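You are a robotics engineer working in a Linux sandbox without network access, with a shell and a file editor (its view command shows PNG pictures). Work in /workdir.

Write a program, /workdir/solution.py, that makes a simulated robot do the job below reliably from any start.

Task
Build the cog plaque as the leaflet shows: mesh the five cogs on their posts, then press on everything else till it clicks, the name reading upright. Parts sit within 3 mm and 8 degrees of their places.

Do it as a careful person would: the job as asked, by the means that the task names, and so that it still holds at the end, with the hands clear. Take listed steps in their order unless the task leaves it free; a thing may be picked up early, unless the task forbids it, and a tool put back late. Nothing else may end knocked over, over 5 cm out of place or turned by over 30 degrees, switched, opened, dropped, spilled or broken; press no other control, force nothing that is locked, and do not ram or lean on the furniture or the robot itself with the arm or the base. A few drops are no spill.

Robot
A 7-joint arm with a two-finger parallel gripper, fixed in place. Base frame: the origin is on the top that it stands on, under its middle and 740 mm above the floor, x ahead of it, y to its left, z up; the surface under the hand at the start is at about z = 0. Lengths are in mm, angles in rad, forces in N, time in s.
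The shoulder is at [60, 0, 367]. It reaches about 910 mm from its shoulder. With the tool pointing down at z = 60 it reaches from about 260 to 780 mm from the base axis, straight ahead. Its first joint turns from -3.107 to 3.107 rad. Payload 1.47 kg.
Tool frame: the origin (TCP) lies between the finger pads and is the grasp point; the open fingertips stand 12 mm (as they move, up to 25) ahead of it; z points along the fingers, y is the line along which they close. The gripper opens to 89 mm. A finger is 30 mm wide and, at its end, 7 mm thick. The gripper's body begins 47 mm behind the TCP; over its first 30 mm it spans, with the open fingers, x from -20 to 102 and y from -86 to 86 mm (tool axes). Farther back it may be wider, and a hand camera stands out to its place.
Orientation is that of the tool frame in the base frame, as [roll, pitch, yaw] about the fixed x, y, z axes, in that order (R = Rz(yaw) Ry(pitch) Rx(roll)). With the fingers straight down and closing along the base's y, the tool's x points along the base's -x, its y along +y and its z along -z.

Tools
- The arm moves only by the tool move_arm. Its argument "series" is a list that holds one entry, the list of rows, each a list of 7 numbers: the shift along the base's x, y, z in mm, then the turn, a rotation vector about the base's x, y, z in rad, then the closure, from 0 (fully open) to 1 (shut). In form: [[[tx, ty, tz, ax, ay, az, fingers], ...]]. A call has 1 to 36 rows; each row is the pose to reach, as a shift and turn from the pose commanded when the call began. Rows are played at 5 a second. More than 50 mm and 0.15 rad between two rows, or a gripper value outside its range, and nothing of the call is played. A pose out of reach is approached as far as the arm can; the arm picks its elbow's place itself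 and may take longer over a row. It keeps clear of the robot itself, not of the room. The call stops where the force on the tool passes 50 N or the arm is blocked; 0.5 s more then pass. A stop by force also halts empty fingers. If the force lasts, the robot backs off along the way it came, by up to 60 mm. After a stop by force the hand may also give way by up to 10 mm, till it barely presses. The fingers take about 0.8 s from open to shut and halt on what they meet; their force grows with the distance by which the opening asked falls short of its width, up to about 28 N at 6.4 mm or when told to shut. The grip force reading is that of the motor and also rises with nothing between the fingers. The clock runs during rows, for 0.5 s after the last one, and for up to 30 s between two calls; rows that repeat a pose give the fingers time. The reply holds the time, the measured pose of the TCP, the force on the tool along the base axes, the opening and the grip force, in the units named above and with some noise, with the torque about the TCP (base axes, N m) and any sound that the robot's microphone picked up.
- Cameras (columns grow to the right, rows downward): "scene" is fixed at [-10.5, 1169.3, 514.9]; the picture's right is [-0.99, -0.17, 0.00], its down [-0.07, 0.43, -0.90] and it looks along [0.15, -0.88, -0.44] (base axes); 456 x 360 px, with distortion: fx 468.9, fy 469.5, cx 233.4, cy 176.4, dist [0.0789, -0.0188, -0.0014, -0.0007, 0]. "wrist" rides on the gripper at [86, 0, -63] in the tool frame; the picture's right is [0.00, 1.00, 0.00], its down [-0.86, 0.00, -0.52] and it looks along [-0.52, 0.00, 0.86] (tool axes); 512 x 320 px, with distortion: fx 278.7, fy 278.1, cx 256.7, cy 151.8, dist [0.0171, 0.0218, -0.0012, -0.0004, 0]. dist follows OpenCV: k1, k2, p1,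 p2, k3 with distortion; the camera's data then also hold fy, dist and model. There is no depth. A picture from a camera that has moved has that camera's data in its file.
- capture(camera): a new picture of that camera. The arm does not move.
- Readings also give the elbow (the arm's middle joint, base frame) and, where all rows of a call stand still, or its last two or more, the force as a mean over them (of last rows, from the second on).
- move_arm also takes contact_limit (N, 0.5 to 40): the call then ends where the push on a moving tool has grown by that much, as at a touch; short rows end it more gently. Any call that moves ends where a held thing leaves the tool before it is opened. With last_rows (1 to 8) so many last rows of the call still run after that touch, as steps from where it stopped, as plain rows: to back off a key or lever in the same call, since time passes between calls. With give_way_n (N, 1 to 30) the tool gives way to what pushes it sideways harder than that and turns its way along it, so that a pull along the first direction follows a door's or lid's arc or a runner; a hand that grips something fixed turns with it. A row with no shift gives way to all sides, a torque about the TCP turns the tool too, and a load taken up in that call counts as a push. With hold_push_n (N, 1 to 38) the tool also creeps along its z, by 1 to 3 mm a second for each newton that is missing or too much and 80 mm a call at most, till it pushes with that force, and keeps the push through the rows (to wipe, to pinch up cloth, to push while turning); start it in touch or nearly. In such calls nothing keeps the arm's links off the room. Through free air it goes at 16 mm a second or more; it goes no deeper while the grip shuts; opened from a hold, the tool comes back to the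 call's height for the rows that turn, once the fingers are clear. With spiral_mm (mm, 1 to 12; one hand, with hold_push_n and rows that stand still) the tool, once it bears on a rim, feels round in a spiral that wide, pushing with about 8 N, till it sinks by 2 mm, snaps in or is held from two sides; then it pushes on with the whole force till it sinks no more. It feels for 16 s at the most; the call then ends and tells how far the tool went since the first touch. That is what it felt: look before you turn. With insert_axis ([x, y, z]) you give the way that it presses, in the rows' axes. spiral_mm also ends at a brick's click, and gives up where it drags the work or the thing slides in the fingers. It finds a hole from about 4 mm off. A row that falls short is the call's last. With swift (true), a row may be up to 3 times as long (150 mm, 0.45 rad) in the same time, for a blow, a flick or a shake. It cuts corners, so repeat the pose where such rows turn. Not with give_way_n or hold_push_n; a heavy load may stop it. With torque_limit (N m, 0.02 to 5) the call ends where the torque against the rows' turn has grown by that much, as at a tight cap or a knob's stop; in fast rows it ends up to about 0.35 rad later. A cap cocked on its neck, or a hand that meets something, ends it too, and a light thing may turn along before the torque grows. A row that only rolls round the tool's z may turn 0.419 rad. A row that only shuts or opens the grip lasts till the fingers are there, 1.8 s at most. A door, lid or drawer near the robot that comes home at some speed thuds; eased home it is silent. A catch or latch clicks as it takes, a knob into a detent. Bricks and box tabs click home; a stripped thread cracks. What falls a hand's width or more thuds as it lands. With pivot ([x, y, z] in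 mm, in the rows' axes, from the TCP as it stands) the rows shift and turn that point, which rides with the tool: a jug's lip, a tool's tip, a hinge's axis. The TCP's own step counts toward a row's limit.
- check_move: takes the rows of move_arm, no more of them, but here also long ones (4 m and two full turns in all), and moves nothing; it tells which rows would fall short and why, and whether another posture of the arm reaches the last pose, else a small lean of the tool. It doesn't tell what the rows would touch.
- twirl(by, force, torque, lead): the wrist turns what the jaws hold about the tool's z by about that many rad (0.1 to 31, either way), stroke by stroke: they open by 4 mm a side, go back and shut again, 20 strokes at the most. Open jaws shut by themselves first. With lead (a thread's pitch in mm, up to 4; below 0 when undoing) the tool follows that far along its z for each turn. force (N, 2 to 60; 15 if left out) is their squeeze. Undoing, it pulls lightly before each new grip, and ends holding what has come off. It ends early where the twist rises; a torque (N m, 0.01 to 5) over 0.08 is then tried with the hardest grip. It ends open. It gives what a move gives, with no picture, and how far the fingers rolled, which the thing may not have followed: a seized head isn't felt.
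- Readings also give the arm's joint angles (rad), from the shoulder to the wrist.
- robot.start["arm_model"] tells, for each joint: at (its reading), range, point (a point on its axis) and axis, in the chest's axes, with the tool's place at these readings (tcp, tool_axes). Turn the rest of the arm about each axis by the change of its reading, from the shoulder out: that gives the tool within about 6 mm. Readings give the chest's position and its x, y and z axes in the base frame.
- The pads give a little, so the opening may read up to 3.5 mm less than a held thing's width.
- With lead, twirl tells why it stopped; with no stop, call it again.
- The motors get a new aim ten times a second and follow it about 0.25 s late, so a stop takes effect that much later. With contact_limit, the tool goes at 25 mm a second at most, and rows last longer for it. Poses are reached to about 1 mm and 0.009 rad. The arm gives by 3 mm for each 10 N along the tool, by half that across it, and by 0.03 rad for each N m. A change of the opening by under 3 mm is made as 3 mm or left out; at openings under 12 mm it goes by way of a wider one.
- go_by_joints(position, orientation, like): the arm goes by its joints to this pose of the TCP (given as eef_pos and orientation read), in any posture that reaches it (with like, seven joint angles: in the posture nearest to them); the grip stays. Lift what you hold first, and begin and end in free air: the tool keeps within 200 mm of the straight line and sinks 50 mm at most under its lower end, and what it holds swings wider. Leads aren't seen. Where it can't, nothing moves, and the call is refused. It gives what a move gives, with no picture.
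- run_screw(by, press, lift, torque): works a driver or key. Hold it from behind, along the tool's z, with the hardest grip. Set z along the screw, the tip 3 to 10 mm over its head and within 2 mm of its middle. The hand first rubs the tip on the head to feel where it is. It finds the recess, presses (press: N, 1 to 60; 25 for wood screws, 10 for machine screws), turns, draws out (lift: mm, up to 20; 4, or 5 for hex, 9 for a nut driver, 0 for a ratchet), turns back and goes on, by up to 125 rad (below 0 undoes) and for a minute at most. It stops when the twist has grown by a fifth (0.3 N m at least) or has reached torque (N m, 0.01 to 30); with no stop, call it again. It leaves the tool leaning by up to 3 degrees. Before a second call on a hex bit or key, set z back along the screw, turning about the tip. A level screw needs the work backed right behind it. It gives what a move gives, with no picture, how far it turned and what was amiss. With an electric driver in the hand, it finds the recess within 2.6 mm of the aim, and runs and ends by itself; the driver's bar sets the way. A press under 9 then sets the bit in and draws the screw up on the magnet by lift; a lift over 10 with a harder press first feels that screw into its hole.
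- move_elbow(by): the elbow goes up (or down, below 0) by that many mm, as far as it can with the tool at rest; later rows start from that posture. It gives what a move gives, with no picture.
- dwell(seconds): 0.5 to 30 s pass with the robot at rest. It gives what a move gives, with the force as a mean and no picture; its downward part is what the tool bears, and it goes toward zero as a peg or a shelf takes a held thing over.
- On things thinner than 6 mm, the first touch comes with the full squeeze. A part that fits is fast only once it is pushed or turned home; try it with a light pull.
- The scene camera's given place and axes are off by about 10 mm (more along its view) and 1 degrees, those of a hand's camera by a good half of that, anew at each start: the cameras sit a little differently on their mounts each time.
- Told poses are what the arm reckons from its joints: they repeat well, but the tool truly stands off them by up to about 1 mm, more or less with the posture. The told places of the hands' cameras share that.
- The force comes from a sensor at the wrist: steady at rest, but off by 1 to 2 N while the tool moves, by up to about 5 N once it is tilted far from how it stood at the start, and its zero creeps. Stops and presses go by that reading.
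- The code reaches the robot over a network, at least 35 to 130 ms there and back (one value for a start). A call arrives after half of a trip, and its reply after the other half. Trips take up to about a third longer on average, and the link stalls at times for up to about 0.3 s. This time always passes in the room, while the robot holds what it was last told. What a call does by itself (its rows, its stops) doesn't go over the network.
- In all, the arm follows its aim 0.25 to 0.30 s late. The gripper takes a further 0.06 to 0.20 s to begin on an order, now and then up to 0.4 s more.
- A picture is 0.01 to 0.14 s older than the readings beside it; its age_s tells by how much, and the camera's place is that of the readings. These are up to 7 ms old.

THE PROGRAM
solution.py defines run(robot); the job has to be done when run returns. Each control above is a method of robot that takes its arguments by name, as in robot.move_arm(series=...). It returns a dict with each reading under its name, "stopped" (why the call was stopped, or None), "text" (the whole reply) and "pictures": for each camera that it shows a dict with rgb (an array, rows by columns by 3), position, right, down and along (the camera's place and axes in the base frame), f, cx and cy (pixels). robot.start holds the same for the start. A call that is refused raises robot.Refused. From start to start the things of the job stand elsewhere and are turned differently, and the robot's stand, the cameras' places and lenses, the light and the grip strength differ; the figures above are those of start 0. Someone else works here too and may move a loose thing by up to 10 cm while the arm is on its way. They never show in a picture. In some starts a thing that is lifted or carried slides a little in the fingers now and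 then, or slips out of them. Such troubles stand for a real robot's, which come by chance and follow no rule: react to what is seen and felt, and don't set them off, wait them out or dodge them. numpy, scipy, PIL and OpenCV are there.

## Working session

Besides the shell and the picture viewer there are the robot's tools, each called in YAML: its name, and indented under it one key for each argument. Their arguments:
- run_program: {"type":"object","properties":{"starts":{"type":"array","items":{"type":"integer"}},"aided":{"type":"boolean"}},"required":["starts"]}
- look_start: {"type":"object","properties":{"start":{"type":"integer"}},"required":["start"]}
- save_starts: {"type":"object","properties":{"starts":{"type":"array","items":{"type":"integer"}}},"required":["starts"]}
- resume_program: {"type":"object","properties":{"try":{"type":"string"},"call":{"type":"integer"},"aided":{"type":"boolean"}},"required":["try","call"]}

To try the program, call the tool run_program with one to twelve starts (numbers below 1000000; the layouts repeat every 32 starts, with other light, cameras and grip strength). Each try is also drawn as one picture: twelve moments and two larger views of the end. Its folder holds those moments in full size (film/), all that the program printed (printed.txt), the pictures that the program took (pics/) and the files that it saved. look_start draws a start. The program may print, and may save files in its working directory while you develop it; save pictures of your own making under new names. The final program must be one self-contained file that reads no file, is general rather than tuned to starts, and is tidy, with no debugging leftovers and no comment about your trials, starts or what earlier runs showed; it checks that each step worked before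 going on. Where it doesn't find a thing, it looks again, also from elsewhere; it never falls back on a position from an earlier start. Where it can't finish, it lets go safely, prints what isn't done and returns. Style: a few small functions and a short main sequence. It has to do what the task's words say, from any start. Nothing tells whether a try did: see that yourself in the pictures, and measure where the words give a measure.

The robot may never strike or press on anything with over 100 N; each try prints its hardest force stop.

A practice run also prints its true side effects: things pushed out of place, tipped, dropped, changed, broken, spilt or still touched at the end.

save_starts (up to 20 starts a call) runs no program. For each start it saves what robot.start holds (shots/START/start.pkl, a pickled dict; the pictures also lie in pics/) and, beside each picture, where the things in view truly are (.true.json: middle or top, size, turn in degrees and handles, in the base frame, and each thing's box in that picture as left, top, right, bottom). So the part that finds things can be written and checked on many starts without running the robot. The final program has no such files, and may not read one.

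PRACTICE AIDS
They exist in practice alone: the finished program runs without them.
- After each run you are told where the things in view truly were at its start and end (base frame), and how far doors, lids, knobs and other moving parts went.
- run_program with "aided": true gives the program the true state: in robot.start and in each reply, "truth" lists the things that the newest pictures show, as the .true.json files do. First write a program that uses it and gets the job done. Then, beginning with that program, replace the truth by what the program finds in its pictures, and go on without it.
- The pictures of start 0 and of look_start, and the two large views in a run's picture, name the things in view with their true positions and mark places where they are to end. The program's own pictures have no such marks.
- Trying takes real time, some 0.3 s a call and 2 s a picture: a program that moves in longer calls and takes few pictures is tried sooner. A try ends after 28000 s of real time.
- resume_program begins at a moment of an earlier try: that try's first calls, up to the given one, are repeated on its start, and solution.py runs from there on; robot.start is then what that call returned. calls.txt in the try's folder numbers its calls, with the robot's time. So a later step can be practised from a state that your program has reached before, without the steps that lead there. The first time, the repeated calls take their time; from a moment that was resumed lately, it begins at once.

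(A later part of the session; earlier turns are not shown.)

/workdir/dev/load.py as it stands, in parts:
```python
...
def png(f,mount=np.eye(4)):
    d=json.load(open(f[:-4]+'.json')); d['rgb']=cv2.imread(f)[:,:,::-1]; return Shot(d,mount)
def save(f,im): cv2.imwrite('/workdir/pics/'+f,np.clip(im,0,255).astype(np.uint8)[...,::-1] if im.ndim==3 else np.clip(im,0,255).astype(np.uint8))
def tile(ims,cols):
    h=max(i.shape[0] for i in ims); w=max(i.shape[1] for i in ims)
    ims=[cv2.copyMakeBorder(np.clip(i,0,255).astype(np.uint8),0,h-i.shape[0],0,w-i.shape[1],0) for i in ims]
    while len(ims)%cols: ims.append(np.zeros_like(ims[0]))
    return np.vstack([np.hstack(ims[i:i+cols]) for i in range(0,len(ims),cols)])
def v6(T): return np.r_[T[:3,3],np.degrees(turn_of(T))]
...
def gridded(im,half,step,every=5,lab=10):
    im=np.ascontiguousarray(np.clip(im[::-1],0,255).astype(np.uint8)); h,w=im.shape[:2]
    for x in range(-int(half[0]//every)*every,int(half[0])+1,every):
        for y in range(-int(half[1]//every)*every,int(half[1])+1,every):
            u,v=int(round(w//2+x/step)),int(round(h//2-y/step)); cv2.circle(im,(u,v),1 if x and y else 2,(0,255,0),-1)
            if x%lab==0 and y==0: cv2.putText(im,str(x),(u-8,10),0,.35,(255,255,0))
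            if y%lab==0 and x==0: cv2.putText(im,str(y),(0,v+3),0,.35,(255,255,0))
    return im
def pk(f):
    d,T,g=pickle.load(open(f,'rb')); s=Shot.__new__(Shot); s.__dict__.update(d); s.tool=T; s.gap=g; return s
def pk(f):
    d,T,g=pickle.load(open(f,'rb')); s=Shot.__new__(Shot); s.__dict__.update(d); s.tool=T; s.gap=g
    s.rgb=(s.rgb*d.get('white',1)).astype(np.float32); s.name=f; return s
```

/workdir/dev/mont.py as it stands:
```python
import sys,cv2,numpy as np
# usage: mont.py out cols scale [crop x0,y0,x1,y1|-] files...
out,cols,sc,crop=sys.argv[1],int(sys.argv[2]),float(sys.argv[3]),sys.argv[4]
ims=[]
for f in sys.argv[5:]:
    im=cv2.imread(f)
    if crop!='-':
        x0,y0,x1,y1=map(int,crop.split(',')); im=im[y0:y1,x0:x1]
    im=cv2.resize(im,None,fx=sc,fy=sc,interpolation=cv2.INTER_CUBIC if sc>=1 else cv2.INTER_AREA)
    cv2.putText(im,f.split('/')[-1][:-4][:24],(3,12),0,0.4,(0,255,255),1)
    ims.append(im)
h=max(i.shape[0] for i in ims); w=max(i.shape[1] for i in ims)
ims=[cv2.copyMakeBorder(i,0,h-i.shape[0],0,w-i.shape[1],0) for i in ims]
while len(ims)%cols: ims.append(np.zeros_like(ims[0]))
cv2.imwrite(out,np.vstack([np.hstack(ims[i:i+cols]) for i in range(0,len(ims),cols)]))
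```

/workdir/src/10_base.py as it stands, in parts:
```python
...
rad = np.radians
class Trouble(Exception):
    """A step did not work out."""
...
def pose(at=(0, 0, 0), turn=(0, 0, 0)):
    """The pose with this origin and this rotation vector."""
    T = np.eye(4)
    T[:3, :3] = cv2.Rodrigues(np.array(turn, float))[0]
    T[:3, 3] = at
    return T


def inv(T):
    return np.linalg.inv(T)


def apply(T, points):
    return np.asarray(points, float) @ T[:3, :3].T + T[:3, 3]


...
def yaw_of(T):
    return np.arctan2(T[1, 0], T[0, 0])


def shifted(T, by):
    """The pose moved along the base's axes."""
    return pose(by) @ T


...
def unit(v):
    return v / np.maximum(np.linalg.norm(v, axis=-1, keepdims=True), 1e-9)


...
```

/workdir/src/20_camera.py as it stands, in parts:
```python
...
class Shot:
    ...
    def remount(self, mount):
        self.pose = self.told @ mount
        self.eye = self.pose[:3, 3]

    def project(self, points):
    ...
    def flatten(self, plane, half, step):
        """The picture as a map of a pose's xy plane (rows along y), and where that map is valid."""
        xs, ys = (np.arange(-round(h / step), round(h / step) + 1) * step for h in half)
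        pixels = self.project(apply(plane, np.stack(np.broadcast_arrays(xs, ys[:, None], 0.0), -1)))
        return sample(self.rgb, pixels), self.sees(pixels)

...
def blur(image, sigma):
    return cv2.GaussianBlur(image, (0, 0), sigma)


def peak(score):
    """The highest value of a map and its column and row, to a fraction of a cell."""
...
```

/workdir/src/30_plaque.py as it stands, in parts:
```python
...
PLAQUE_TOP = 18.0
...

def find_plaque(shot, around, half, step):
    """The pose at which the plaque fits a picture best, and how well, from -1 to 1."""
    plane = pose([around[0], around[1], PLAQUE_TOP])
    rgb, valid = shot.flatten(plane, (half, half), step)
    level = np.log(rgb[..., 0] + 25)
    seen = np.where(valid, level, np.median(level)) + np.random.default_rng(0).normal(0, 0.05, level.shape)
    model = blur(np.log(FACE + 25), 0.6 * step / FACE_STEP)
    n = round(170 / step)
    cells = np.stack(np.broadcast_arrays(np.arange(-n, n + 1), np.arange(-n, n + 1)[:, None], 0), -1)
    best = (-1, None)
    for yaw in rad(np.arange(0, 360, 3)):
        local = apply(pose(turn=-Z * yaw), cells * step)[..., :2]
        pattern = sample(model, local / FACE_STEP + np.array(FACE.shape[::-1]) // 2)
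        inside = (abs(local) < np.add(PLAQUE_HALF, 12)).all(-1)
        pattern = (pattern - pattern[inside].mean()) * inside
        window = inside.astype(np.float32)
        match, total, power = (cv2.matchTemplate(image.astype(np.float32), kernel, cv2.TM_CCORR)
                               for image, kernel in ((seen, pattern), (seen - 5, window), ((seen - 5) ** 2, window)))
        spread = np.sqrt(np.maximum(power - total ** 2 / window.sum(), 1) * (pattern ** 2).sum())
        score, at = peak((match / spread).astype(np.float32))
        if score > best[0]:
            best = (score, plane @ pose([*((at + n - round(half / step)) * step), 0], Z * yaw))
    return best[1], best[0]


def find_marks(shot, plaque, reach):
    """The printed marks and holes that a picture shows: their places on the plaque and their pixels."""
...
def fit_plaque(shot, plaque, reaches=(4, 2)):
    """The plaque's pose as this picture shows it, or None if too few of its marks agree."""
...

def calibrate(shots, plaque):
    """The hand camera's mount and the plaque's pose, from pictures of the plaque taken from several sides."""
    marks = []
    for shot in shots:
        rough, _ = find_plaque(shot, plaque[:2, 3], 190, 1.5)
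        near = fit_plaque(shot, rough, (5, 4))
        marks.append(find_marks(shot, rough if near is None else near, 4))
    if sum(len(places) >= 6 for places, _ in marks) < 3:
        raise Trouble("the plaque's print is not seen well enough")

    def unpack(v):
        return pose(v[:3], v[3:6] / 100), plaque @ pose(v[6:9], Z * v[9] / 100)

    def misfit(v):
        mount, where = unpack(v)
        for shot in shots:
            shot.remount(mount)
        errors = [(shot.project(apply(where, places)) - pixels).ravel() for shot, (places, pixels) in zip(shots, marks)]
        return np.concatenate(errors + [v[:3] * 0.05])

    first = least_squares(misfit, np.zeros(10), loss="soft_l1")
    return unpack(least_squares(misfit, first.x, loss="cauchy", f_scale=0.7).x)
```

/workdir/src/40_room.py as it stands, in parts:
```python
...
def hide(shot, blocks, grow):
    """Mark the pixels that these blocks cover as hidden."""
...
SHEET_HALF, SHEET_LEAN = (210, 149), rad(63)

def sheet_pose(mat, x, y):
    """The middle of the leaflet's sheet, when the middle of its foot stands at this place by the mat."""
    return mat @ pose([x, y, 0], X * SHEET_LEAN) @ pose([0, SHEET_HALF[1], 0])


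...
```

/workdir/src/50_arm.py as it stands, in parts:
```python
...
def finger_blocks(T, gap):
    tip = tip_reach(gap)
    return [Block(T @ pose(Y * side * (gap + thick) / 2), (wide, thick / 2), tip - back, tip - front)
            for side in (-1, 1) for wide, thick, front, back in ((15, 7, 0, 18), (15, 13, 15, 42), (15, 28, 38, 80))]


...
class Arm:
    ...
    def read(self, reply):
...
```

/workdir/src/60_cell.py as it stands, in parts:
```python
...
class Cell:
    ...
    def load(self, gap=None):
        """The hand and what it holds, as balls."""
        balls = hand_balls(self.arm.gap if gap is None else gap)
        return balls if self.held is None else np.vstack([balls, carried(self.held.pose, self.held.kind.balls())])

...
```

View /workdir/pics/m.png

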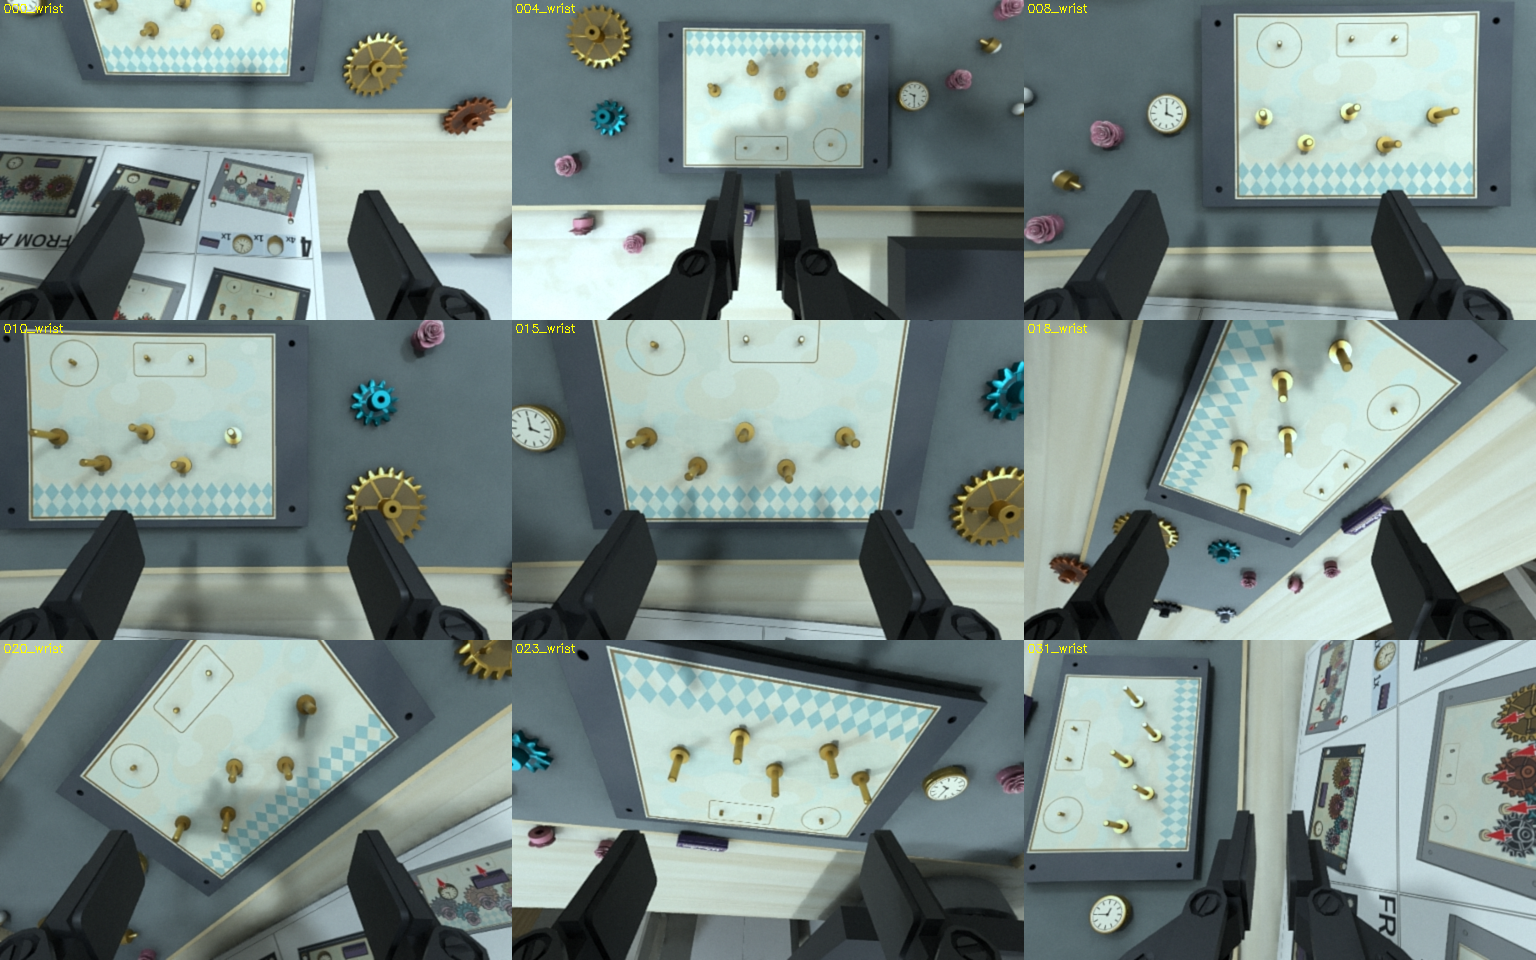

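View /workdir/start0/pics/000_scene.png

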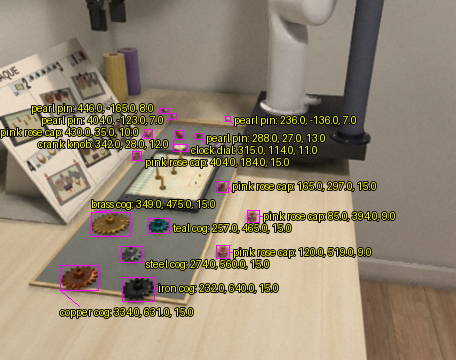

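```bash
cd /workdir; cat > dev/b1.py <<'E'
exec(open('/workdir/dev/load.py').read())
for run in ('009_start19','009_start13'):
    S=[pk(f'runs/{run}/p{i:03d}.pk') for i in range(2,8)]
    plq=S[0].plaque
    print(run,'first',v6(plq))
    marks=[]
    for s in S:
        rough,sc=find_plaque(s,plq[:2,3],190,1.5)
        near=fit_plaque(s,rough,(5,4))
        m=find_marks(s,rough if near is None else near,4); marks.append(m)
        print(v6(rough),sc,None if near is None else v6(near),len(m[0]))
    mount,P=calibrate(S,plq)
    print(v6(mount),v6(P))
    for s,(pl,px) in zip(S,marks):
        s.remount(mount); e=np.linalg.norm(s.project(apply(P,pl))-px,axis=1); print(np.round(e,1))
    log=pickle.load(open(f'runs/{run}/log.pk','rb'))
    ims=[]
    for t,ns in log:
        for n in ns[:2]:
            s=pk(f'runs/{run}/p{n:03d}.pk'); u,v=s.project(np.array(t['centre'],float)); im=s.rgb.copy()
            M=np.float32([[2,0,100-2*u],[0,2,100-2*v]]); im=cv2.warpAffine(im,M,(200,200),flags=cv2.INTER_CUBIC); cv2.circle(im,(100,100),2,(0,255,0),-1)
            cv2.putText(im,f"{n} {t['name']} {t['tilt']}",(2,10),0,.4,(255,255,0)); ims.append(im)
    save(run+'.png',tile(ims,8))
    print(log[0])
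E
python dev/b1.py
```

```text
009_start19 first [289.79 330.86  18.     0.     0.    90.  ]
[268.79 314.36  18.    -0.    -0.   -90.  ] 0.8922154903411865 [268.43 317.21  10.66  -0.    -0.   -90.06] 16
[268.79 320.36  18.    -0.    -0.   -90.  ] 0.9127725958824158 [268.75 317.12  13.04   0.     0.   -89.96] 14
[268.79 318.86  18.    -0.    -0.   -90.  ] 0.7928680181503296 [271.79 317.54   9.03  -0.    -0.   -90.09] 9
[286.62 313.67  18.    -0.    -0.   -93.  ] 0.6535807847976685 None 1
[268.79 324.86  18.     0.     0.    90.  ] 0.4462962746620178 None 0
[290.3  334.39  18.    -0.    -0.   -90.  ] 0.7342948317527771 None 1
[-1.28  8.81 -8.65 -0.44  0.77  0.1 ] [279.37 319.34  19.99  -0.    -0.   -90.09]
[0.2 0.1 0.1 0.2 0.1 0.4 0.1 0.1 0.1 0.1 0.2 0.2 0.2 0.1 0.2 0.3]
[0.3 0.2 0.6 0.4 0.1 0.2 0.2 0.3 0.2 0.  0.4 0.3 0.2 0.3]
[0.5 0.3 0.3 0.1 0.1 0.2 0.2 0.2 0.2]
[8.4]
[]
[9.]
({'name': 'iron cog', 'centre': [273.0, 718.0, 12.0], 'size': [50.0, 50.0, 17.0], 'yaw': -21.0, 'tilt': 10, 'foot_top_z': [-1.0, 26.0]}, [18, 19])
009_start13 first [ 491.04  100.67   18.     -0.     -0.   -135.  ]
[496.72 104.86  18.     0.     0.    45.  ] 0.739753782749176 None 2
[ 489.47   96.48   18.     -0.     -0.   -135.  ] 0.8222753405570984 [ 492.21   98.14    4.13   -0.     -0.   -134.7 ] 17
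[ 491.7   104.47   18.     -0.     -0.   -135.  ] 0.7773966193199158 None 3
[ 504.48  100.8    18.     -0.     -0.   -135.  ] 0.5954023003578186 [ 499.81   93.12    7.07   -0.     -0.   -134.62] 14
[ 490.03  109.27   18.     -0.     -0.   -135.  ] 0.6721258163452148 [ 497.43  113.66    7.15   -0.     -0.   -134.65] 14
[ 503.93  110.89   18.     -0.     -0.   -135.  ] 0.7934072017669678 [ 509.52  105.46    7.06   -0.     -0.   -134.55] 15
[ -6.75   1.47 -15.18   0.39  -0.36   0.45] [ 498.59  103.36   20.17   -0.     -0.   -135.15]
[316.2 280.4]
[0.1 0.2 0.1 0.2 0.3 0.2 0.3 0.  0.1 0.1 0.  0.2 0.1 0.  0.1 0.3 0.2]
[0.8 0.7 0.7]
[0.1 0.4 0.1 0.2 0.4 0.4 0.3 0.3 0.3 0.1 0.2 0.4 0.  0.2]
[0.1 0.1 0.3 0.4 0.3 0.3 0.2 0.2 0.3 0.1 0.2 0.1 0.  0.1]
[0.5 0.5 0.4 0.2 0.2 0.3 0.2 0.2 0.1 0.1 0.3 0.5 0.3 0.4 0.1]
({'name': 'steel cog', 'centre': [752.0, 369.0, 15.0], 'size': [35.0, 34.0, 17.0], 'yaw': -135.0, 'tilt': 0, 'foot_top_z': [6.0, 23.0]}, [18, 19])
```

View /workdir/pics/009_start19.png

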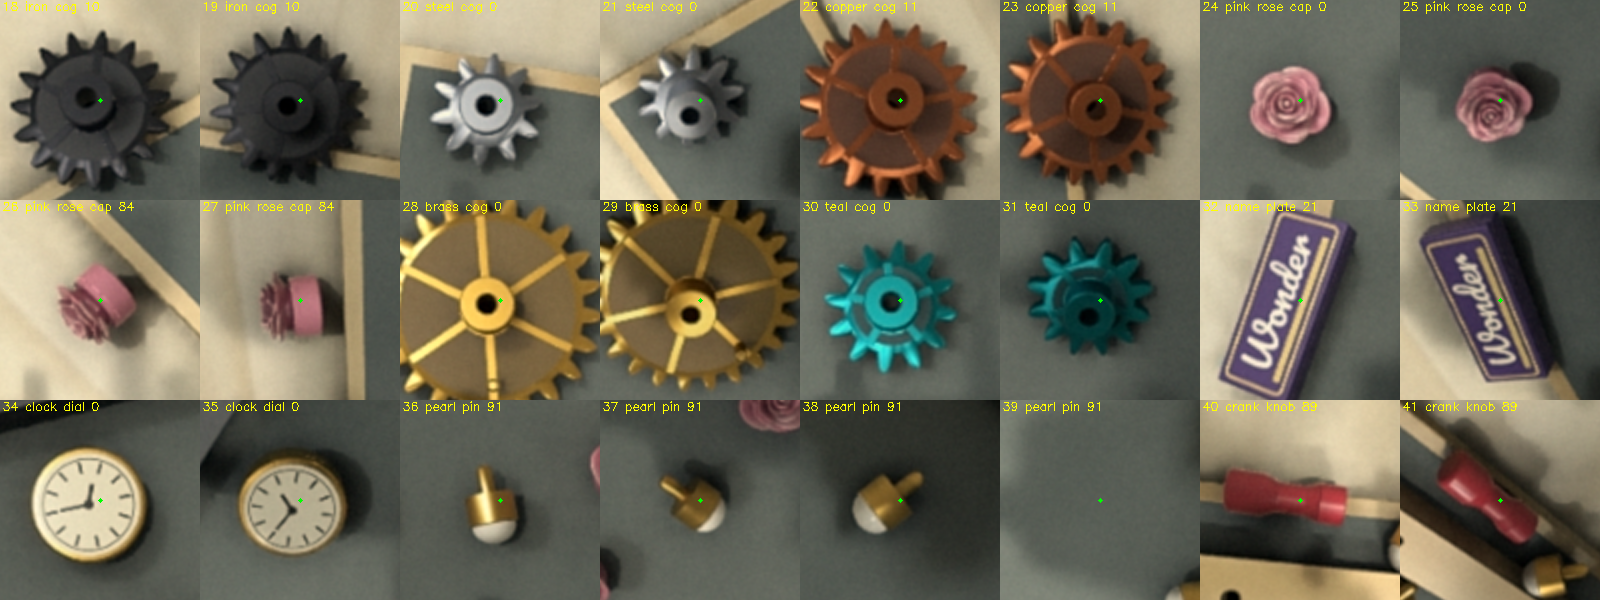

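View /workdir/pics/009_start13.png

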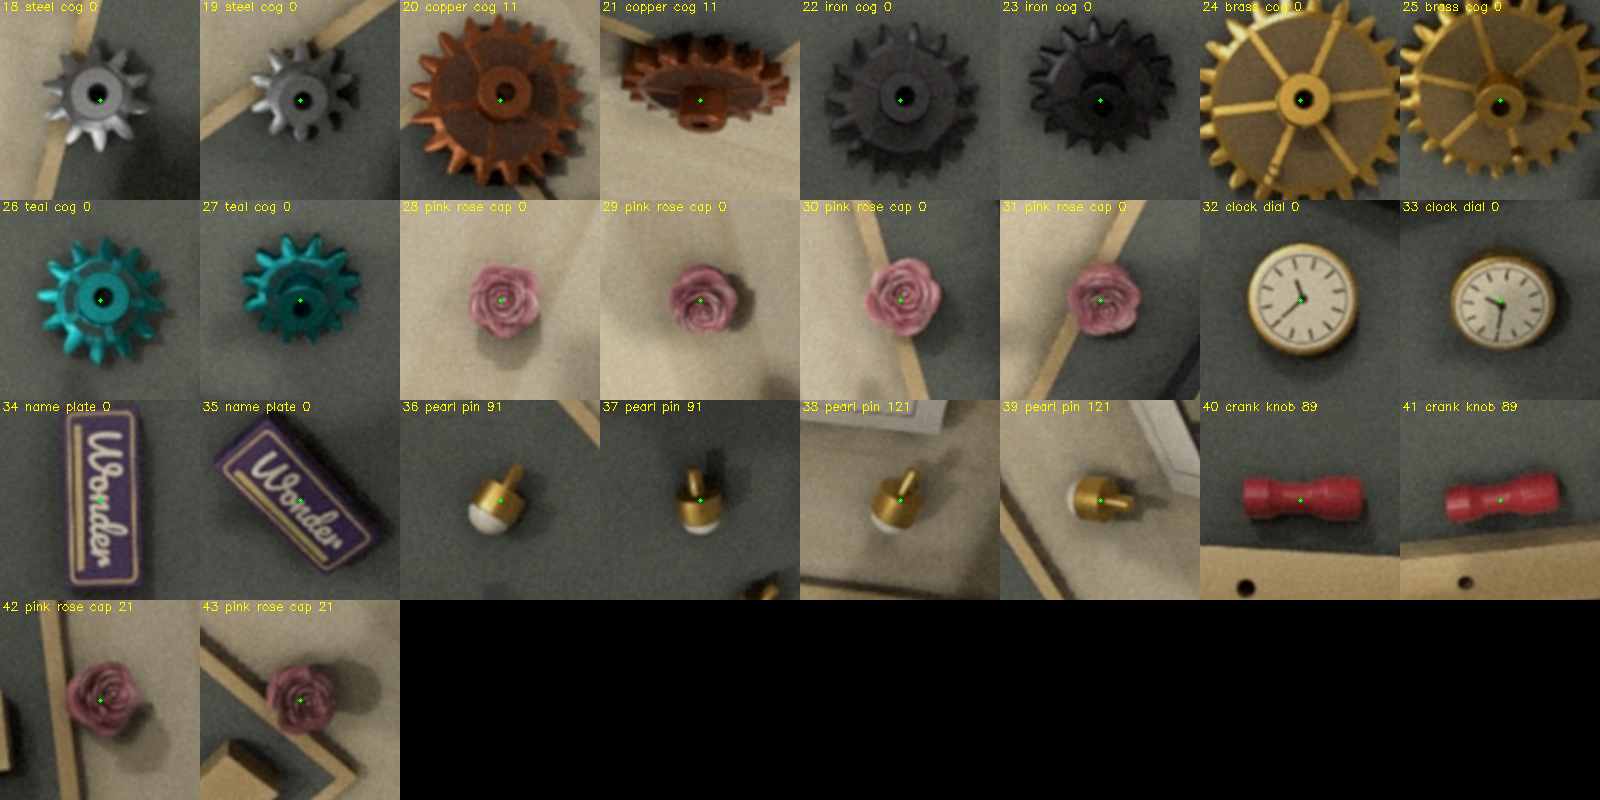

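```bash
cd /workdir; python - <<'E'
import re
s=open('src/30_plaque.py').read()
s=s.replace('''def find_plaque(shot, around, half, step):
    """The pose at which the plaque fits a picture best, and how well, from -1 to 1."""
    plane = pose([around[0], around[1], PLAQUE_TOP])
''','''def find_plaque(shot, around, half, step, yaws=rad(np.arange(0, 360, 3))):
    """The pose at which the plaque fits a picture best, and how well, from -1 to 1."""
    plane = pose(around)
''').replace("    for yaw in rad(np.arange(0, 360, 3)):\n","    for yaw in yaws:\n")
i=s.index('def calibrate(')
s=s[:i]+'''def refind_plaque(shot, plaque):
    """The plaque's pose, where it may be a few centimetres and degrees off the given one; None if it is not seen."""
    yaws = yaw_of(plaque) + rad(np.arange(-4, 5, 2))
    tries = [find_plaque(shot, plaque[:3, 3] + Z * up, 210, 1.5, yaws) for up in (-14, -7, 0, 7, 14)]
    return fit_plaque(shot, max(tries, key=lambda found: found[1])[0], (5, 4, 2))


def adjust(shots, marks, plaque):
    """The camera's mount and the plaque's pose that agree best with the marks found in some pictures."""
    def unpack(v):
        return pose(v[:3], v[3:6] / 100), plaque @ pose(v[6:9], Z * v[9] / 100)

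    def misfit(v):
        mount, where = unpack(v)
        for shot in shots:
            shot.remount(mount)
        errors = [(shot.project(apply(where, places)) - pixels).ravel() for shot, (places, pixels) in zip(shots, marks)]
        return np.concatenate(errors + [v[:3] * 0.04, v[3:6] * 0.3, [(where[2, 3] - PLAQUE_TOP) * 0.3]])

    first = least_squares(misfit, np.zeros(10), loss="soft_l1")
    best = least_squares(misfit, first.x, loss="cauchy", f_scale=0.7).x
    misfit(best)
    return unpack(best)


def calibrate(shots, plaque):
    """The hand camera's mount and the plaque's pose, from pictures of the plaque taken from several sides."""
    mount, used, marks = np.eye(4), [], []
    for shot in shots:
        shot.remount(mount)
        seen = refind_plaque(shot, plaque)
        if seen is not None:
            used, marks = used + [shot], marks + [find_marks(shot, seen, 3)]
            mount, plaque = adjust(used, marks, plaque)
    for reach in (4, 2):
        for shot in shots:
            shot.remount(mount)
        marks = [find_marks(shot, plaque, reach) for shot in shots]
        if sum(len(places) >= 6 for places, _ in marks) < len(shots) - 2:
            raise Trouble("the plaque's print is not seen well enough")
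        mount, plaque = adjust(shots, marks, plaque)
    return mount, plaque
'''
open('src/30_plaque.py','w').write(s)
E
cat > dev/b1.py <<'E'
exec(open('/workdir/dev/load.py').read())
for run in ('009_start19','009_start13'):
    S=[pk(f'runs/{run}/p{i:03d}.pk') for i in range(2,8)]
    plq=S[0].plaque
    if apply(inv(plq),[0,0,0])[1]>0: plq=plq@pose(turn=Z*np.pi)
    t=time.time(); mount,P=calibrate(S,plq)
    print(v6(mount),v6(P),time.time()-t)
    marks=[find_marks(s,P,2) for s in S]
    for s,(pl,px) in zip(S,marks):
        e=np.linalg.norm(s.project(apply(P,pl))-px,axis=1); print(np.round(e,1), v6(inv(P)@fit_plaque(s,P)))
    pickle.dump((mount,P),open(f'runs/{run}/cal.pk','wb'))
    f0=S[0].focal.copy(); m0=S[0].middle.copy()
    def mis(v):
        for s in S: s.remount(mount@pose(v[:3],v[3:6]/100)); s.focal=f0*(1+v[10]/100)
        W=P@pose(v[6:9],Z*v[9]/100)
        return np.concatenate([(s.project(apply(W,pl)*1)-px).ravel() for s,(pl,px) in zip(S,marks)])
    r=least_squares(mis,np.zeros(11),loss='cauchy',f_scale=.7); print(r.x, np.sqrt(np.diag(np.linalg.inv(r.jac.T@r.jac)))*0.25,r.cost,(mis(np.zeros(11))**2).sum()/2)
E
python dev/b1.py
```

```text
[ 2.97  7.75 -8.6  -0.6   0.71  0.07] [279.05 323.28  19.72  -0.    -0.   -90.07] 2.7511544227600098
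[0.3 0.1 0.2 0.2 0.1 0.5 0.2 0.2 0.1 0.  0.1 0.2 0.3 0.1 0.3 0.2] [-0.05 -0.05 -0.1   0.    0.   -0.01]
[0.3 0.2 0.6 0.3 0.3 0.1 0.2 0.2 0.5 0.1 0.3 0.3 0.2 0.3] [ 0.16  0.02  0.02  0.    0.   -0.01]
[0.6 0.1 0.4 0.2 0.1 0.3 0.2 0.2 0.3] [-0.11 -0.1   0.35  0.    0.    0.03]
[0.4 0.5 0.2 0.4 0.2 0.1 0.1 0.2 0.2 0.1 0. ] [-0.05 -0.11 -0.3   0.    0.   -0.02]
[0.3 0.1 0.3 0.4 0.3 0.3 0.3 0.4 0.4] [0.03 0.08 0.35 0.   0.   0.05]
[0.8 0.4 0.1 0.4 0.1 0.5 0.1 0.3 0.3 0.2 0.2 0.4 0.6 0.2] [-0.04 -0.16 -0.23  0.    0.   -0.01]
[-0.    0.01 -0.48 -0.    0.   -0.    0.    0.02  0.02  0.    0.21] [0.15 0.24 0.63 0.08 0.06 0.05 0.03 0.06 0.17 0.06 0.29] 2.9881962283967742 3.457094637484648
[ -6.83   1.39 -14.59   0.42  -0.33   0.37] [ 498.65  103.32   19.59   -0.     -0.   -135.06] 2.706638813018799
[0.1 0.3 0.3 0.3 0.2 0.  0.4 0.1 0.1 0.1 0.1 0.2 0.2 0.5 0.3 0.3 0.3] [ 0.07  0.02 -0.04  0.    0.    0.04]
[0.1 0.2 0.1 0.1 0.4 0.2 0.3 0.  0.1 0.  0.1 0.2 0.2 0.  0.2 0.3 0.3] [ 0.02  0.05 -0.09  0.    0.    0.  ]
[0.3 0.5 0.3 0.2 0.3 0.2 0.1 0.1 0.2 0.1 0.3 0.1 0.1 0.3] [-0.09  0.01  0.07  0.    0.   -0.01]
[0.  0.4 0.2 0.1 0.3 0.3 0.2 0.2 0.2 0.2 0.3 0.4 0.1 0.1] [ 0.    0.05  0.22  0.    0.   -0.04]
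[0.  0.  0.2 0.3 0.3 0.3 0.2 0.2 0.2 0.1 0.3 0.  0.2 0.2] [ 0.02  0.03  0.26  0.    0.   -0.02]
[0.4 0.5 0.5 0.3 0.2 0.3 0.3 0.2 0.2 0.2 0.3 0.4 0.2 0.4 0.2] [-0.05  0.   -0.34  0.    0.   -0.01]
[ 0.    0.04 -0.04  0.01 -0.    0.   -0.   -0.    0.03 -0.    0.01] [0.12 0.21 0.42 0.07 0.05 0.05 0.03 0.03 0.15 0.06 0.22] 2.6189376974583194 2.8412773906514994
```

```bash
cd /workdir; cat > dev/b2.py <<'E'
exec(open('/workdir/dev/load.py').read())
ims=[]
for run in ('009_start19','009_start13'):
    mount,P=pickle.load(open(f'runs/{run}/cal.pk','rb')); mat=shifted(P,-Z*18)
    s=pk(f'runs/{run}/p008.pk'); s.remount(mount); s.hidden[:]=0
    ims.append(s.rgb)
    rgb,valid=s.flatten(sheet_pose(mat,0,160),(340,170),1); ims.append(gridded(rgb*valid[...,None],(340,170),1,50,50))
    rgb,valid=s.flatten(mat@pose(Y*150),(340,150),1); ims.append(gridded(rgb*valid[...,None],(340,150),1,50,50))
save('m.png',tile(ims,3))
E
python dev/b2.py; grep -h leaflet runs/009_start*/printed.txt | head; python - <<'E'
import json,glob
for f in sorted(glob.glob('/workdir/shots/*/pics/*.true.json')):
    for t in json.load(open(f))['things']:
        if not any(w in t['name'] for w in ('cog','cap','pin','knob','dial','plate')) or 'plaque' in t['name']: print(f.split('/')[3],t)
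E
```

```text
18 {'name': 'slate plaque', 'centre': [279.0, 275.0, 27.0], 'size': [260.0, 170.0, 43.0], 'yaw': -90.0, 'tilt': 0, 'foot_top_z': [6.0, 49.0], 'box': [131, 150, 250, 219]}
18 {'name': 'slate plaque', 'centre': [279.0, 275.0, 27.0], 'size': [260.0, 170.0, 43.0], 'yaw': -90.0, 'tilt': 0, 'foot_top_z': [6.0, 49.0], 'box': [24, 90, 223, 191]}
21 {'name': 'slate plaque', 'centre': [498.0, 103.0, 27.0], 'size': [260.0, 170.0, 43.0], 'yaw': -135.0, 'tilt': 0, 'foot_top_z': [6.0, 49.0], 'box': [157, 176, 256, 224]}
21 {'name': 'slate plaque', 'centre': [498.0, 103.0, 27.0], 'size': [260.0, 170.0, 43.0], 'yaw': -135.0, 'tilt': 0, 'foot_top_z': [6.0, 49.0], 'box': [-13, -26, 283, 208]}
27 {'name': 'cog plaque leaflet', 'centre': [538.0, 305.0, 133.0], 'size': [420.0, 193.0, 265.0], 'yaw': -90.0, 'tilt': 0, 'foot_top_z': [0.0, 265.0], 'box': [34, 85, 221, 242]}
27 {'name': 'cog plaque leaflet', 'centre': [538.0, 305.0, 133.0], 'size': [420.0, 193.0, 265.0], 'yaw': -90.0, 'tilt': 0, 'foot_top_z': [0.0, 265.0], 'box': [243, 75, 541, 329]}
28 {'name': 'cog plaque leaflet', 'centre': [533.0, 318.0, 133.0], 'size': [420.0, 193.0, 265.0], 'yaw': -90.0, 'tilt': 0, 'foot_top_z': [0.0, 265.0], 'box': [-3, 73, 150, 231]}
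28 {'name': 'cog plaque leaflet', 'centre': [533.0, 318.0, 133.0], 'size': [420.0, 193.0, 265.0], 'yaw': -90.0, 'tilt': 0, 'foot_top_z': [0.0, 265.0], 'box': [268, 28, 539, 291]}
30 {'name': 'slate plaque', 'centre': [498.0, 103.0, 27.0], 'size': [260.0, 170.0, 43.0], 'yaw': -135.0, 'tilt': 0, 'foot_top_z': [6.0, 49.0], 'box': [158, 177, 289, 233]}
30 {'name': 'slate plaque', 'centre': [498.0, 103.0, 27.0], 'size': [260.0, 170.0, 43.0], 'yaw': -135.0, 'tilt': 0, 'foot_top_z': [6.0, 49.0], 'box': [140, -20, 387, 196]}
4 {'name': 'slate plaque', 'centre': [279.0, 325.0, 27.0], 'size': [260.0, 170.0, 43.0], 'yaw': -90.0, 'tilt': 0, 'foot_top_z': [6.0, 49.0], 'box': [131, 176, 252, 228]}
4 {'name': 'slate plaque', 'centre': [279.0, 325.0, 27.0], 'size': [260.0, 170.0, 43.0], 'yaw': -90.0, 'tilt': 0, 'foot_top_z': [6.0, 49.0], 'box': [62, 166, 259, 259]}
```

View /workdir/pics/m.png

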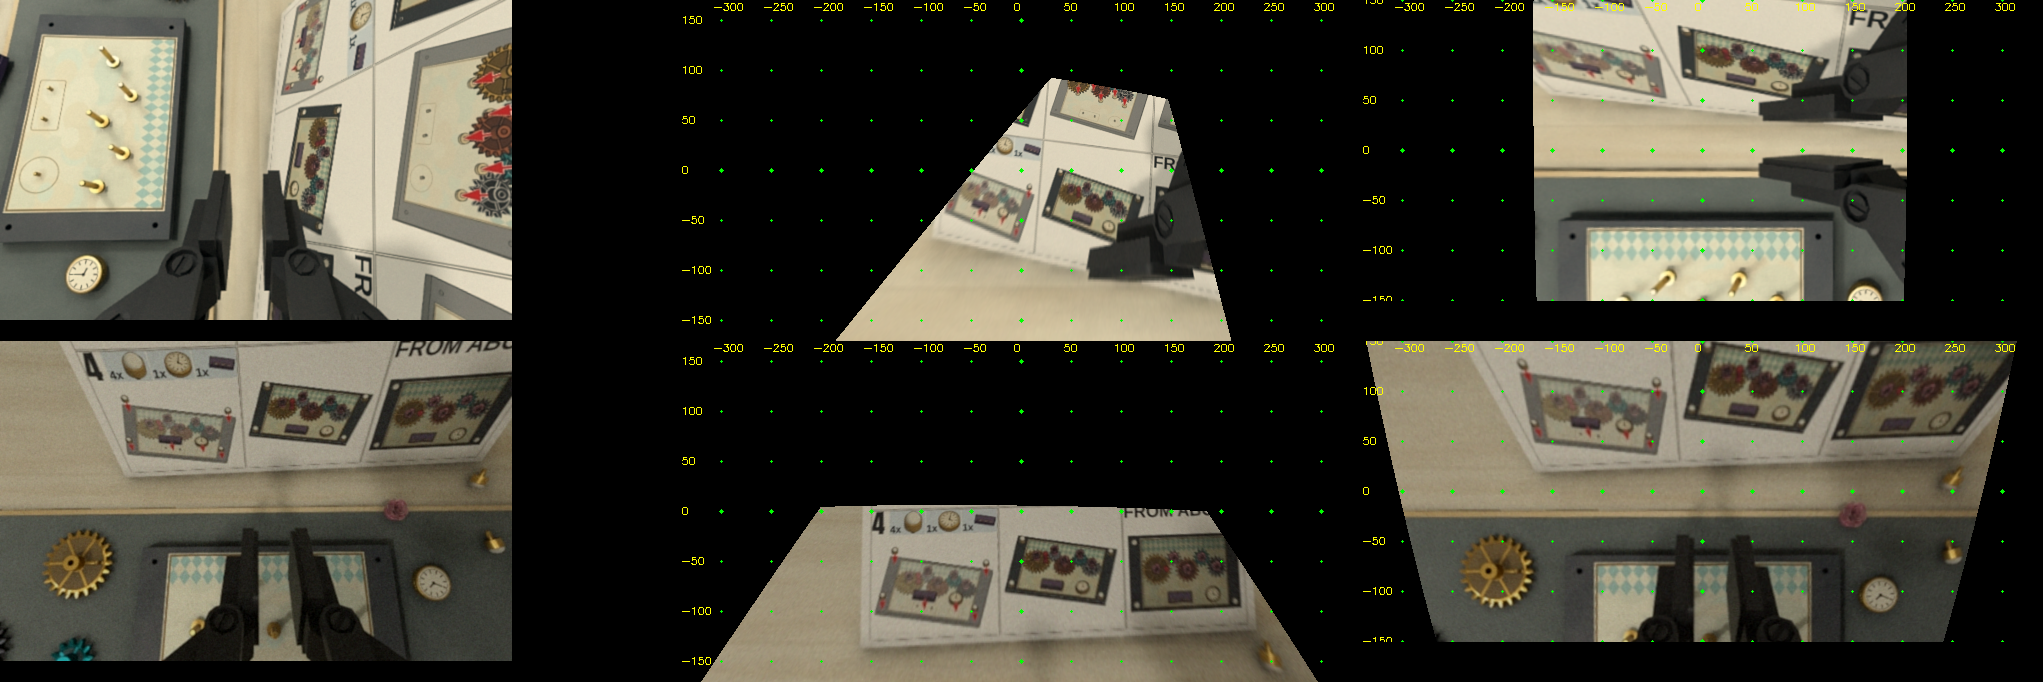

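```bash
cd /workdir; cat > dev/b2.py <<'E'
exec(open('/workdir/dev/load.py').read())
ims=[]
run='009_start13'
mount,P=pickle.load(open(f'runs/{run}/cal.pk','rb')); mat=shifted(P,-Z*18)
s=pk(f'runs/{run}/p008.pk'); s.remount(mount); s.hidden[:]=0
T=mat@pose([44,181,0],Z*rad(2))@pose(turn=X*SHEET_LEAN)@pose([0,149,0])
rgb,valid=s.flatten(T@pose(Y*-60),(230,100),0.4); ims.append(gridded(rgb*valid[...,None],(230,100),0.4,20,20))
save('m.png',tile(ims,1))
E
python dev/b2.py; python dev/mont.py pics/m2.png 6 0.6 - $(for i in 0 1 2 3 5 6 7 8 9 10 11 12 13 14 15 16 17 19 20 22 23 24 25 26; do echo shots/$i/pics/000_scene.png; done)
```

```text
(no output)
```

View /workdir/pics/m.png

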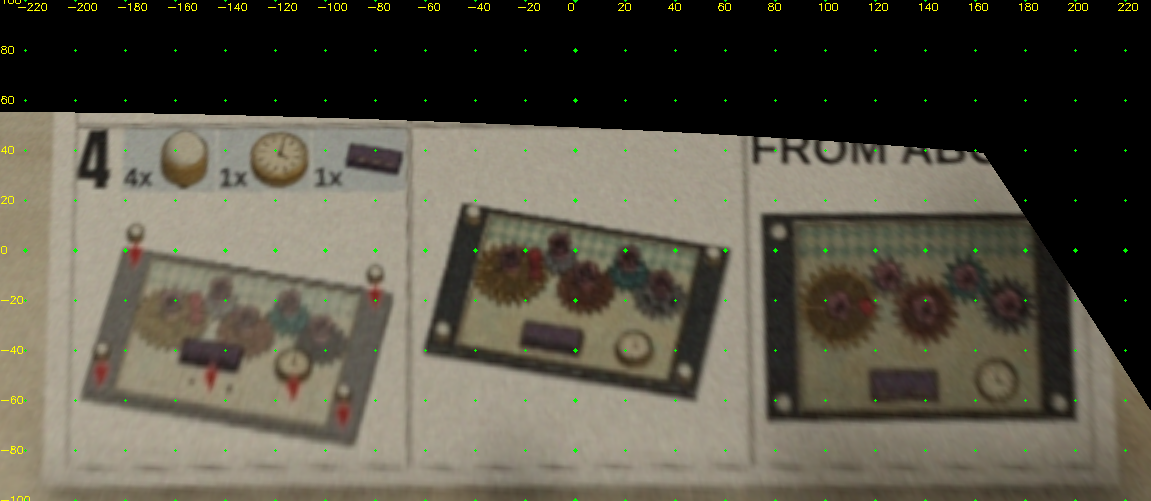

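View /workdir/pics/m2.png

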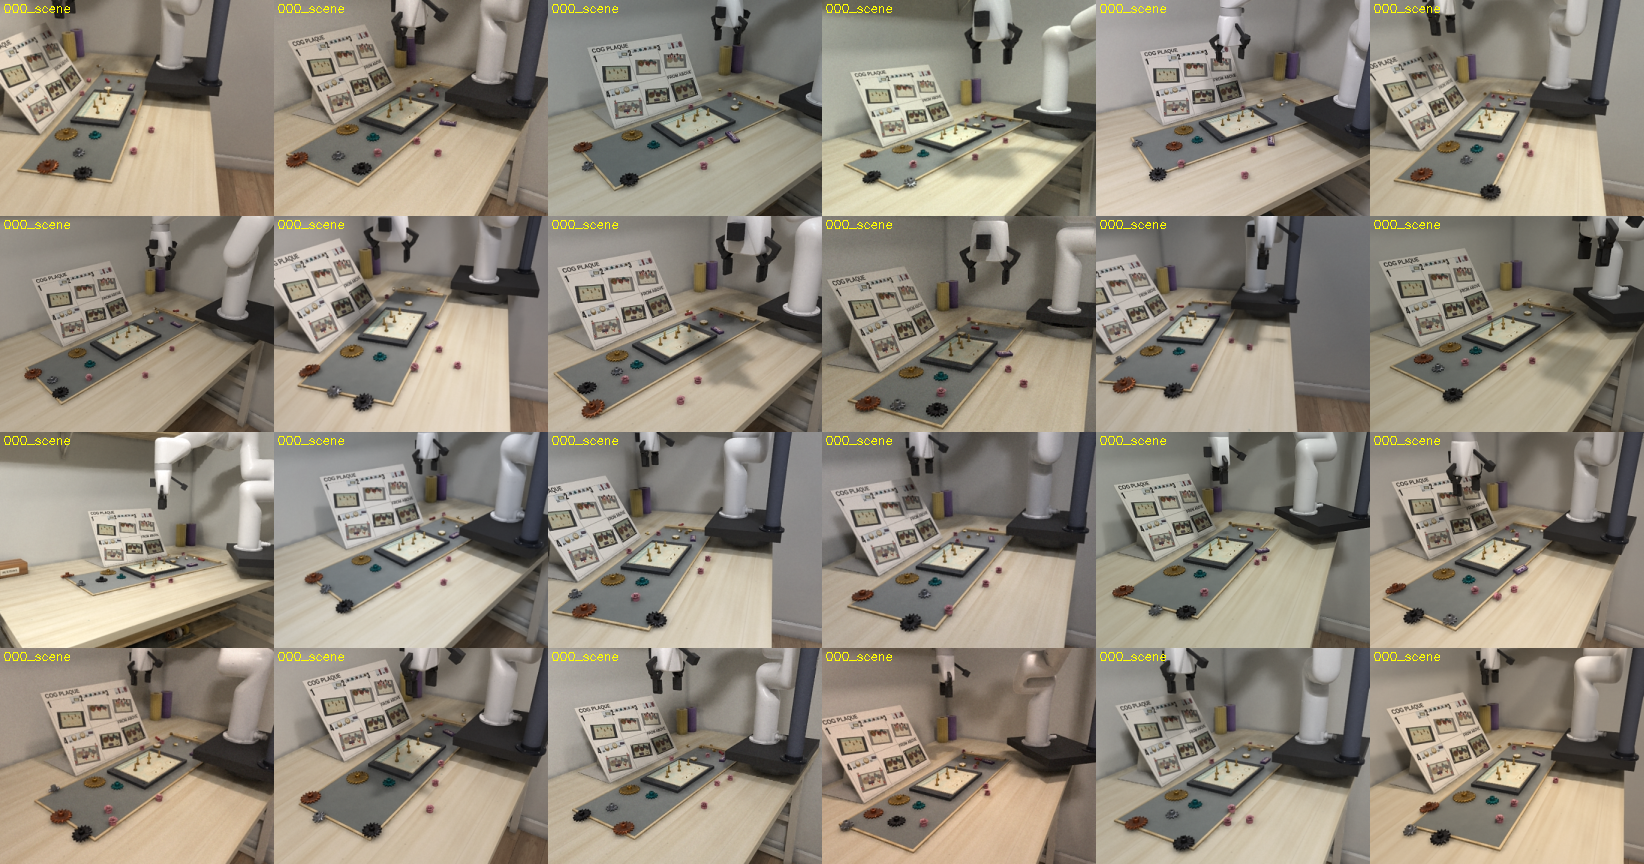

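```bash
cd /workdir; python - <<'E'
s=open('src/40_room.py').read()
i=s.index('def sheet_pose(')
s=s[:i]+'''SHEET_PICTURES = [(0.55, [(-178, 0), (-73, -17), (-89, -78), (-197, -59)]),
                  (0.15, [(-45, 19), (61, 1), (46, -60), (-61, -40)]),
                  (0.05, [(74, 15), (197, 15), (197, -67), (74, -67)])]


def sheet_pose(mat, x, y, yaw=0.0):
    """The middle of the leaflet's sheet, when the middle of its foot stands at this place by the mat."""
    return mat @ pose([x, y, 0], Z * yaw) @ pose(turn=X * SHEET_LEAN) @ pose([0, SHEET_HALF[1], 0])


def find_sheet(shots, mat, step=2.5):
    """The leaflet's pose, from the three dark pictures in its lower row, and how well they fit."""
    pattern = np.ones((45, 169), np.float32)
    for shade, corners in SHEET_PICTURES:
        cv2.fillConvexPoly(pattern, np.round(np.add(corners, (210, 85)) / step).astype(np.int32), shade)
    pattern = blur(pattern, 1.2)
    best = (-1, None)
    for foot in range(135, 211, 5):
        for yaw in rad(np.arange(-12, 13, 2)):
            middle, scores = sheet_pose(mat, 0, foot, yaw), 0
            for shot in shots:
                rgb, valid = shot.flatten(middle @ pose([0, -87, 0]), (330, 55), step)
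                level = np.log(rgb.mean(2) + 25)
                seen = np.where(valid, level, np.median(level)).astype(np.float32)
                scores = scores + cv2.matchTemplate(seen, pattern, cv2.TM_CCOEFF_NORMED) / len(shots)
            score, at = peak(scores)
            if score > best[0]:
                best = (score, middle @ pose(X * (at[0] * step - 120)))
    return best[1], best[0]
'''
open('src/40_room.py','w').write(s)
E
cat > dev/b2.py <<'E'
exec(open('/workdir/dev/load.py').read())
import sys; sys.path.insert(0,'dev'); import truth
def foot(mat,sh): F=inv(mat)@sh@pose([0,-149,0]); return np.r_[F[:2,3],np.degrees(yaw_of(F))]
for run in ('009_start19','009_start13'):
    mount,P=pickle.load(open(f'runs/{run}/cal.pk','rb')); mat=shifted(P,-Z*18)
    s=pk(f'runs/{run}/p008.pk'); s.remount(mount); s.hidden[:]=0; hide(s,finger_blocks(s.tool,s.gap),.6)
    w=png(f'runs/{run}/pics/000_wrist.png',mount); sc=png(f'runs/{run}/pics/000_scene.png')
    for n,S in (('008',[s]),('w0',[w]),('scene',[sc]),('all',[s,sc])):
        t=time.time(); sh,k=find_sheet(S,mat); print(run,n,foot(mat,sh),k,time.time()-t)
ims=[]
for i in range(32):
    sc=png(f'shots/{i}/pics/000_scene.png'); p=truth.plaque(i); 
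    rough,k0=find_plaque(sc,[p[0],p[1],18],270,2.5,p[2]+rad(np.arange(-3,4,1)))
    mat=pose([p[0],p[1],0],Z*p[2])
    # turn the scene camera so that the plaque lies where it is
    a,b=unit(rough[:3,3]-sc.eye),unit(mat[:3,3]+Z*18-sc.eye)
    sc.remount(inv(sc.told)@pose(sc.eye,np.cross(a,b))@pose(-sc.eye)@sc.told)
    sh,k=find_sheet([sc],mat); print(i,round(k0,2),foot(mat,sh),round(k,2))
    if i%3==0:
        rgb,valid=sc.flatten(mat@pose([500,200,0]),(400,300),2); ims.append(gridded(rgb*valid[...,None],(400,300),2,100,100))
save('m.png',tile(ims,4))
E
python dev/b2.py
```

```text
009_start19 008 [118.18 155.84  10.  ] 0.49930888414382935 0.363055944442749
009_start19 w0 [ 64.84 180.47  -4.  ] 0.6817308068275452 0.36622190475463867
009_start19 scene [ 52.47 198.17  -2.  ] 0.8256989121437073 0.3709685802459717
009_start19 all [ 47.47 193.34  -2.  ] 0.5881180763244629 0.6977200508117676
009_start13 008 [ 42.47 176.48   2.  ] 0.7965540289878845 0.35952162742614746
009_start13 w0 [ -2.5  179.91   2.  ] 0.5360786318778992 0.3573493957519531
009_start13 scene [ 39.98 166.4    2.  ] 0.8473315834999084 0.35508060455322266
009_start13 all [ 44.97 176.57   2.  ] 0.8048520088195801 0.7096452713012695
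0 0.71 [  5. 160.   0.] 0.81
1 0.81 [ 29.93 177.09   4.  ] 0.81
2 0.86 [-22.5 160.    0. ] 0.8
3 0.73 [ -9.98 164.3    4.  ] 0.82
4 0.7 [ 29.98 161.05   2.  ] 0.82
5 0.86 [-37.48 178.69   2.  ] 0.83
6 0.81 [-14.96 163.95   4.  ] 0.82
7 0.87 [ -7.46 169.22   6.  ] 0.82
8 0.83 [-12.49 160.44  -2.  ] 0.84
9 0.82 [-14.96 183.95   4.  ] 0.8
10 0.76 [-12.43 183.69   6.  ] 0.8
11 0.69 [-22.49 180.79  -2.  ] 0.82
12 0.81 [-34.91 167.56   4.  ] 0.78
13 0.81 [ 52.5 195.   -0. ] 0.85
14 0.75 [ 24.86 177.39  -6.  ] 0.83
15 0.85 [-30. 165.   0.] 0.81
16 0.82 [ -7.5 165.    0. ] 0.82
17 0.83 [ 44.97 168.43  -2.  ] 0.81
18 0.87 [-42.27 170.56   6.  ] 0.83
19 0.85 [ 67.34 180.29  -4.  ] 0.84
20 0.83 [  5.   164.83  -2.  ] 0.83
21 0.76 [-42.4  187.04   4.  ] 0.82
22 0.88 [ 57.46 162.99  -2.  ] 0.81
23 0.78 [ 17.5 175.    0. ] 0.85
24 0.83 [-57.36 175.99   4.  ] 0.82
25 0.82 [ 34.91 177.44   4.  ] 0.83
26 0.8 [  9.99 164.65  -2.  ] 0.81
27 0.84 [-30. 170.   0.] 0.84
28 0.84 [ 54.97 156.92   2.  ] 0.82
29 0.81 [-34.98 173.78   2.  ] 0.82
30 0.77 [-12.5 180.   -0. ] 0.79
31 0.8 [ 12.5 160.    0. ] 0.79
```

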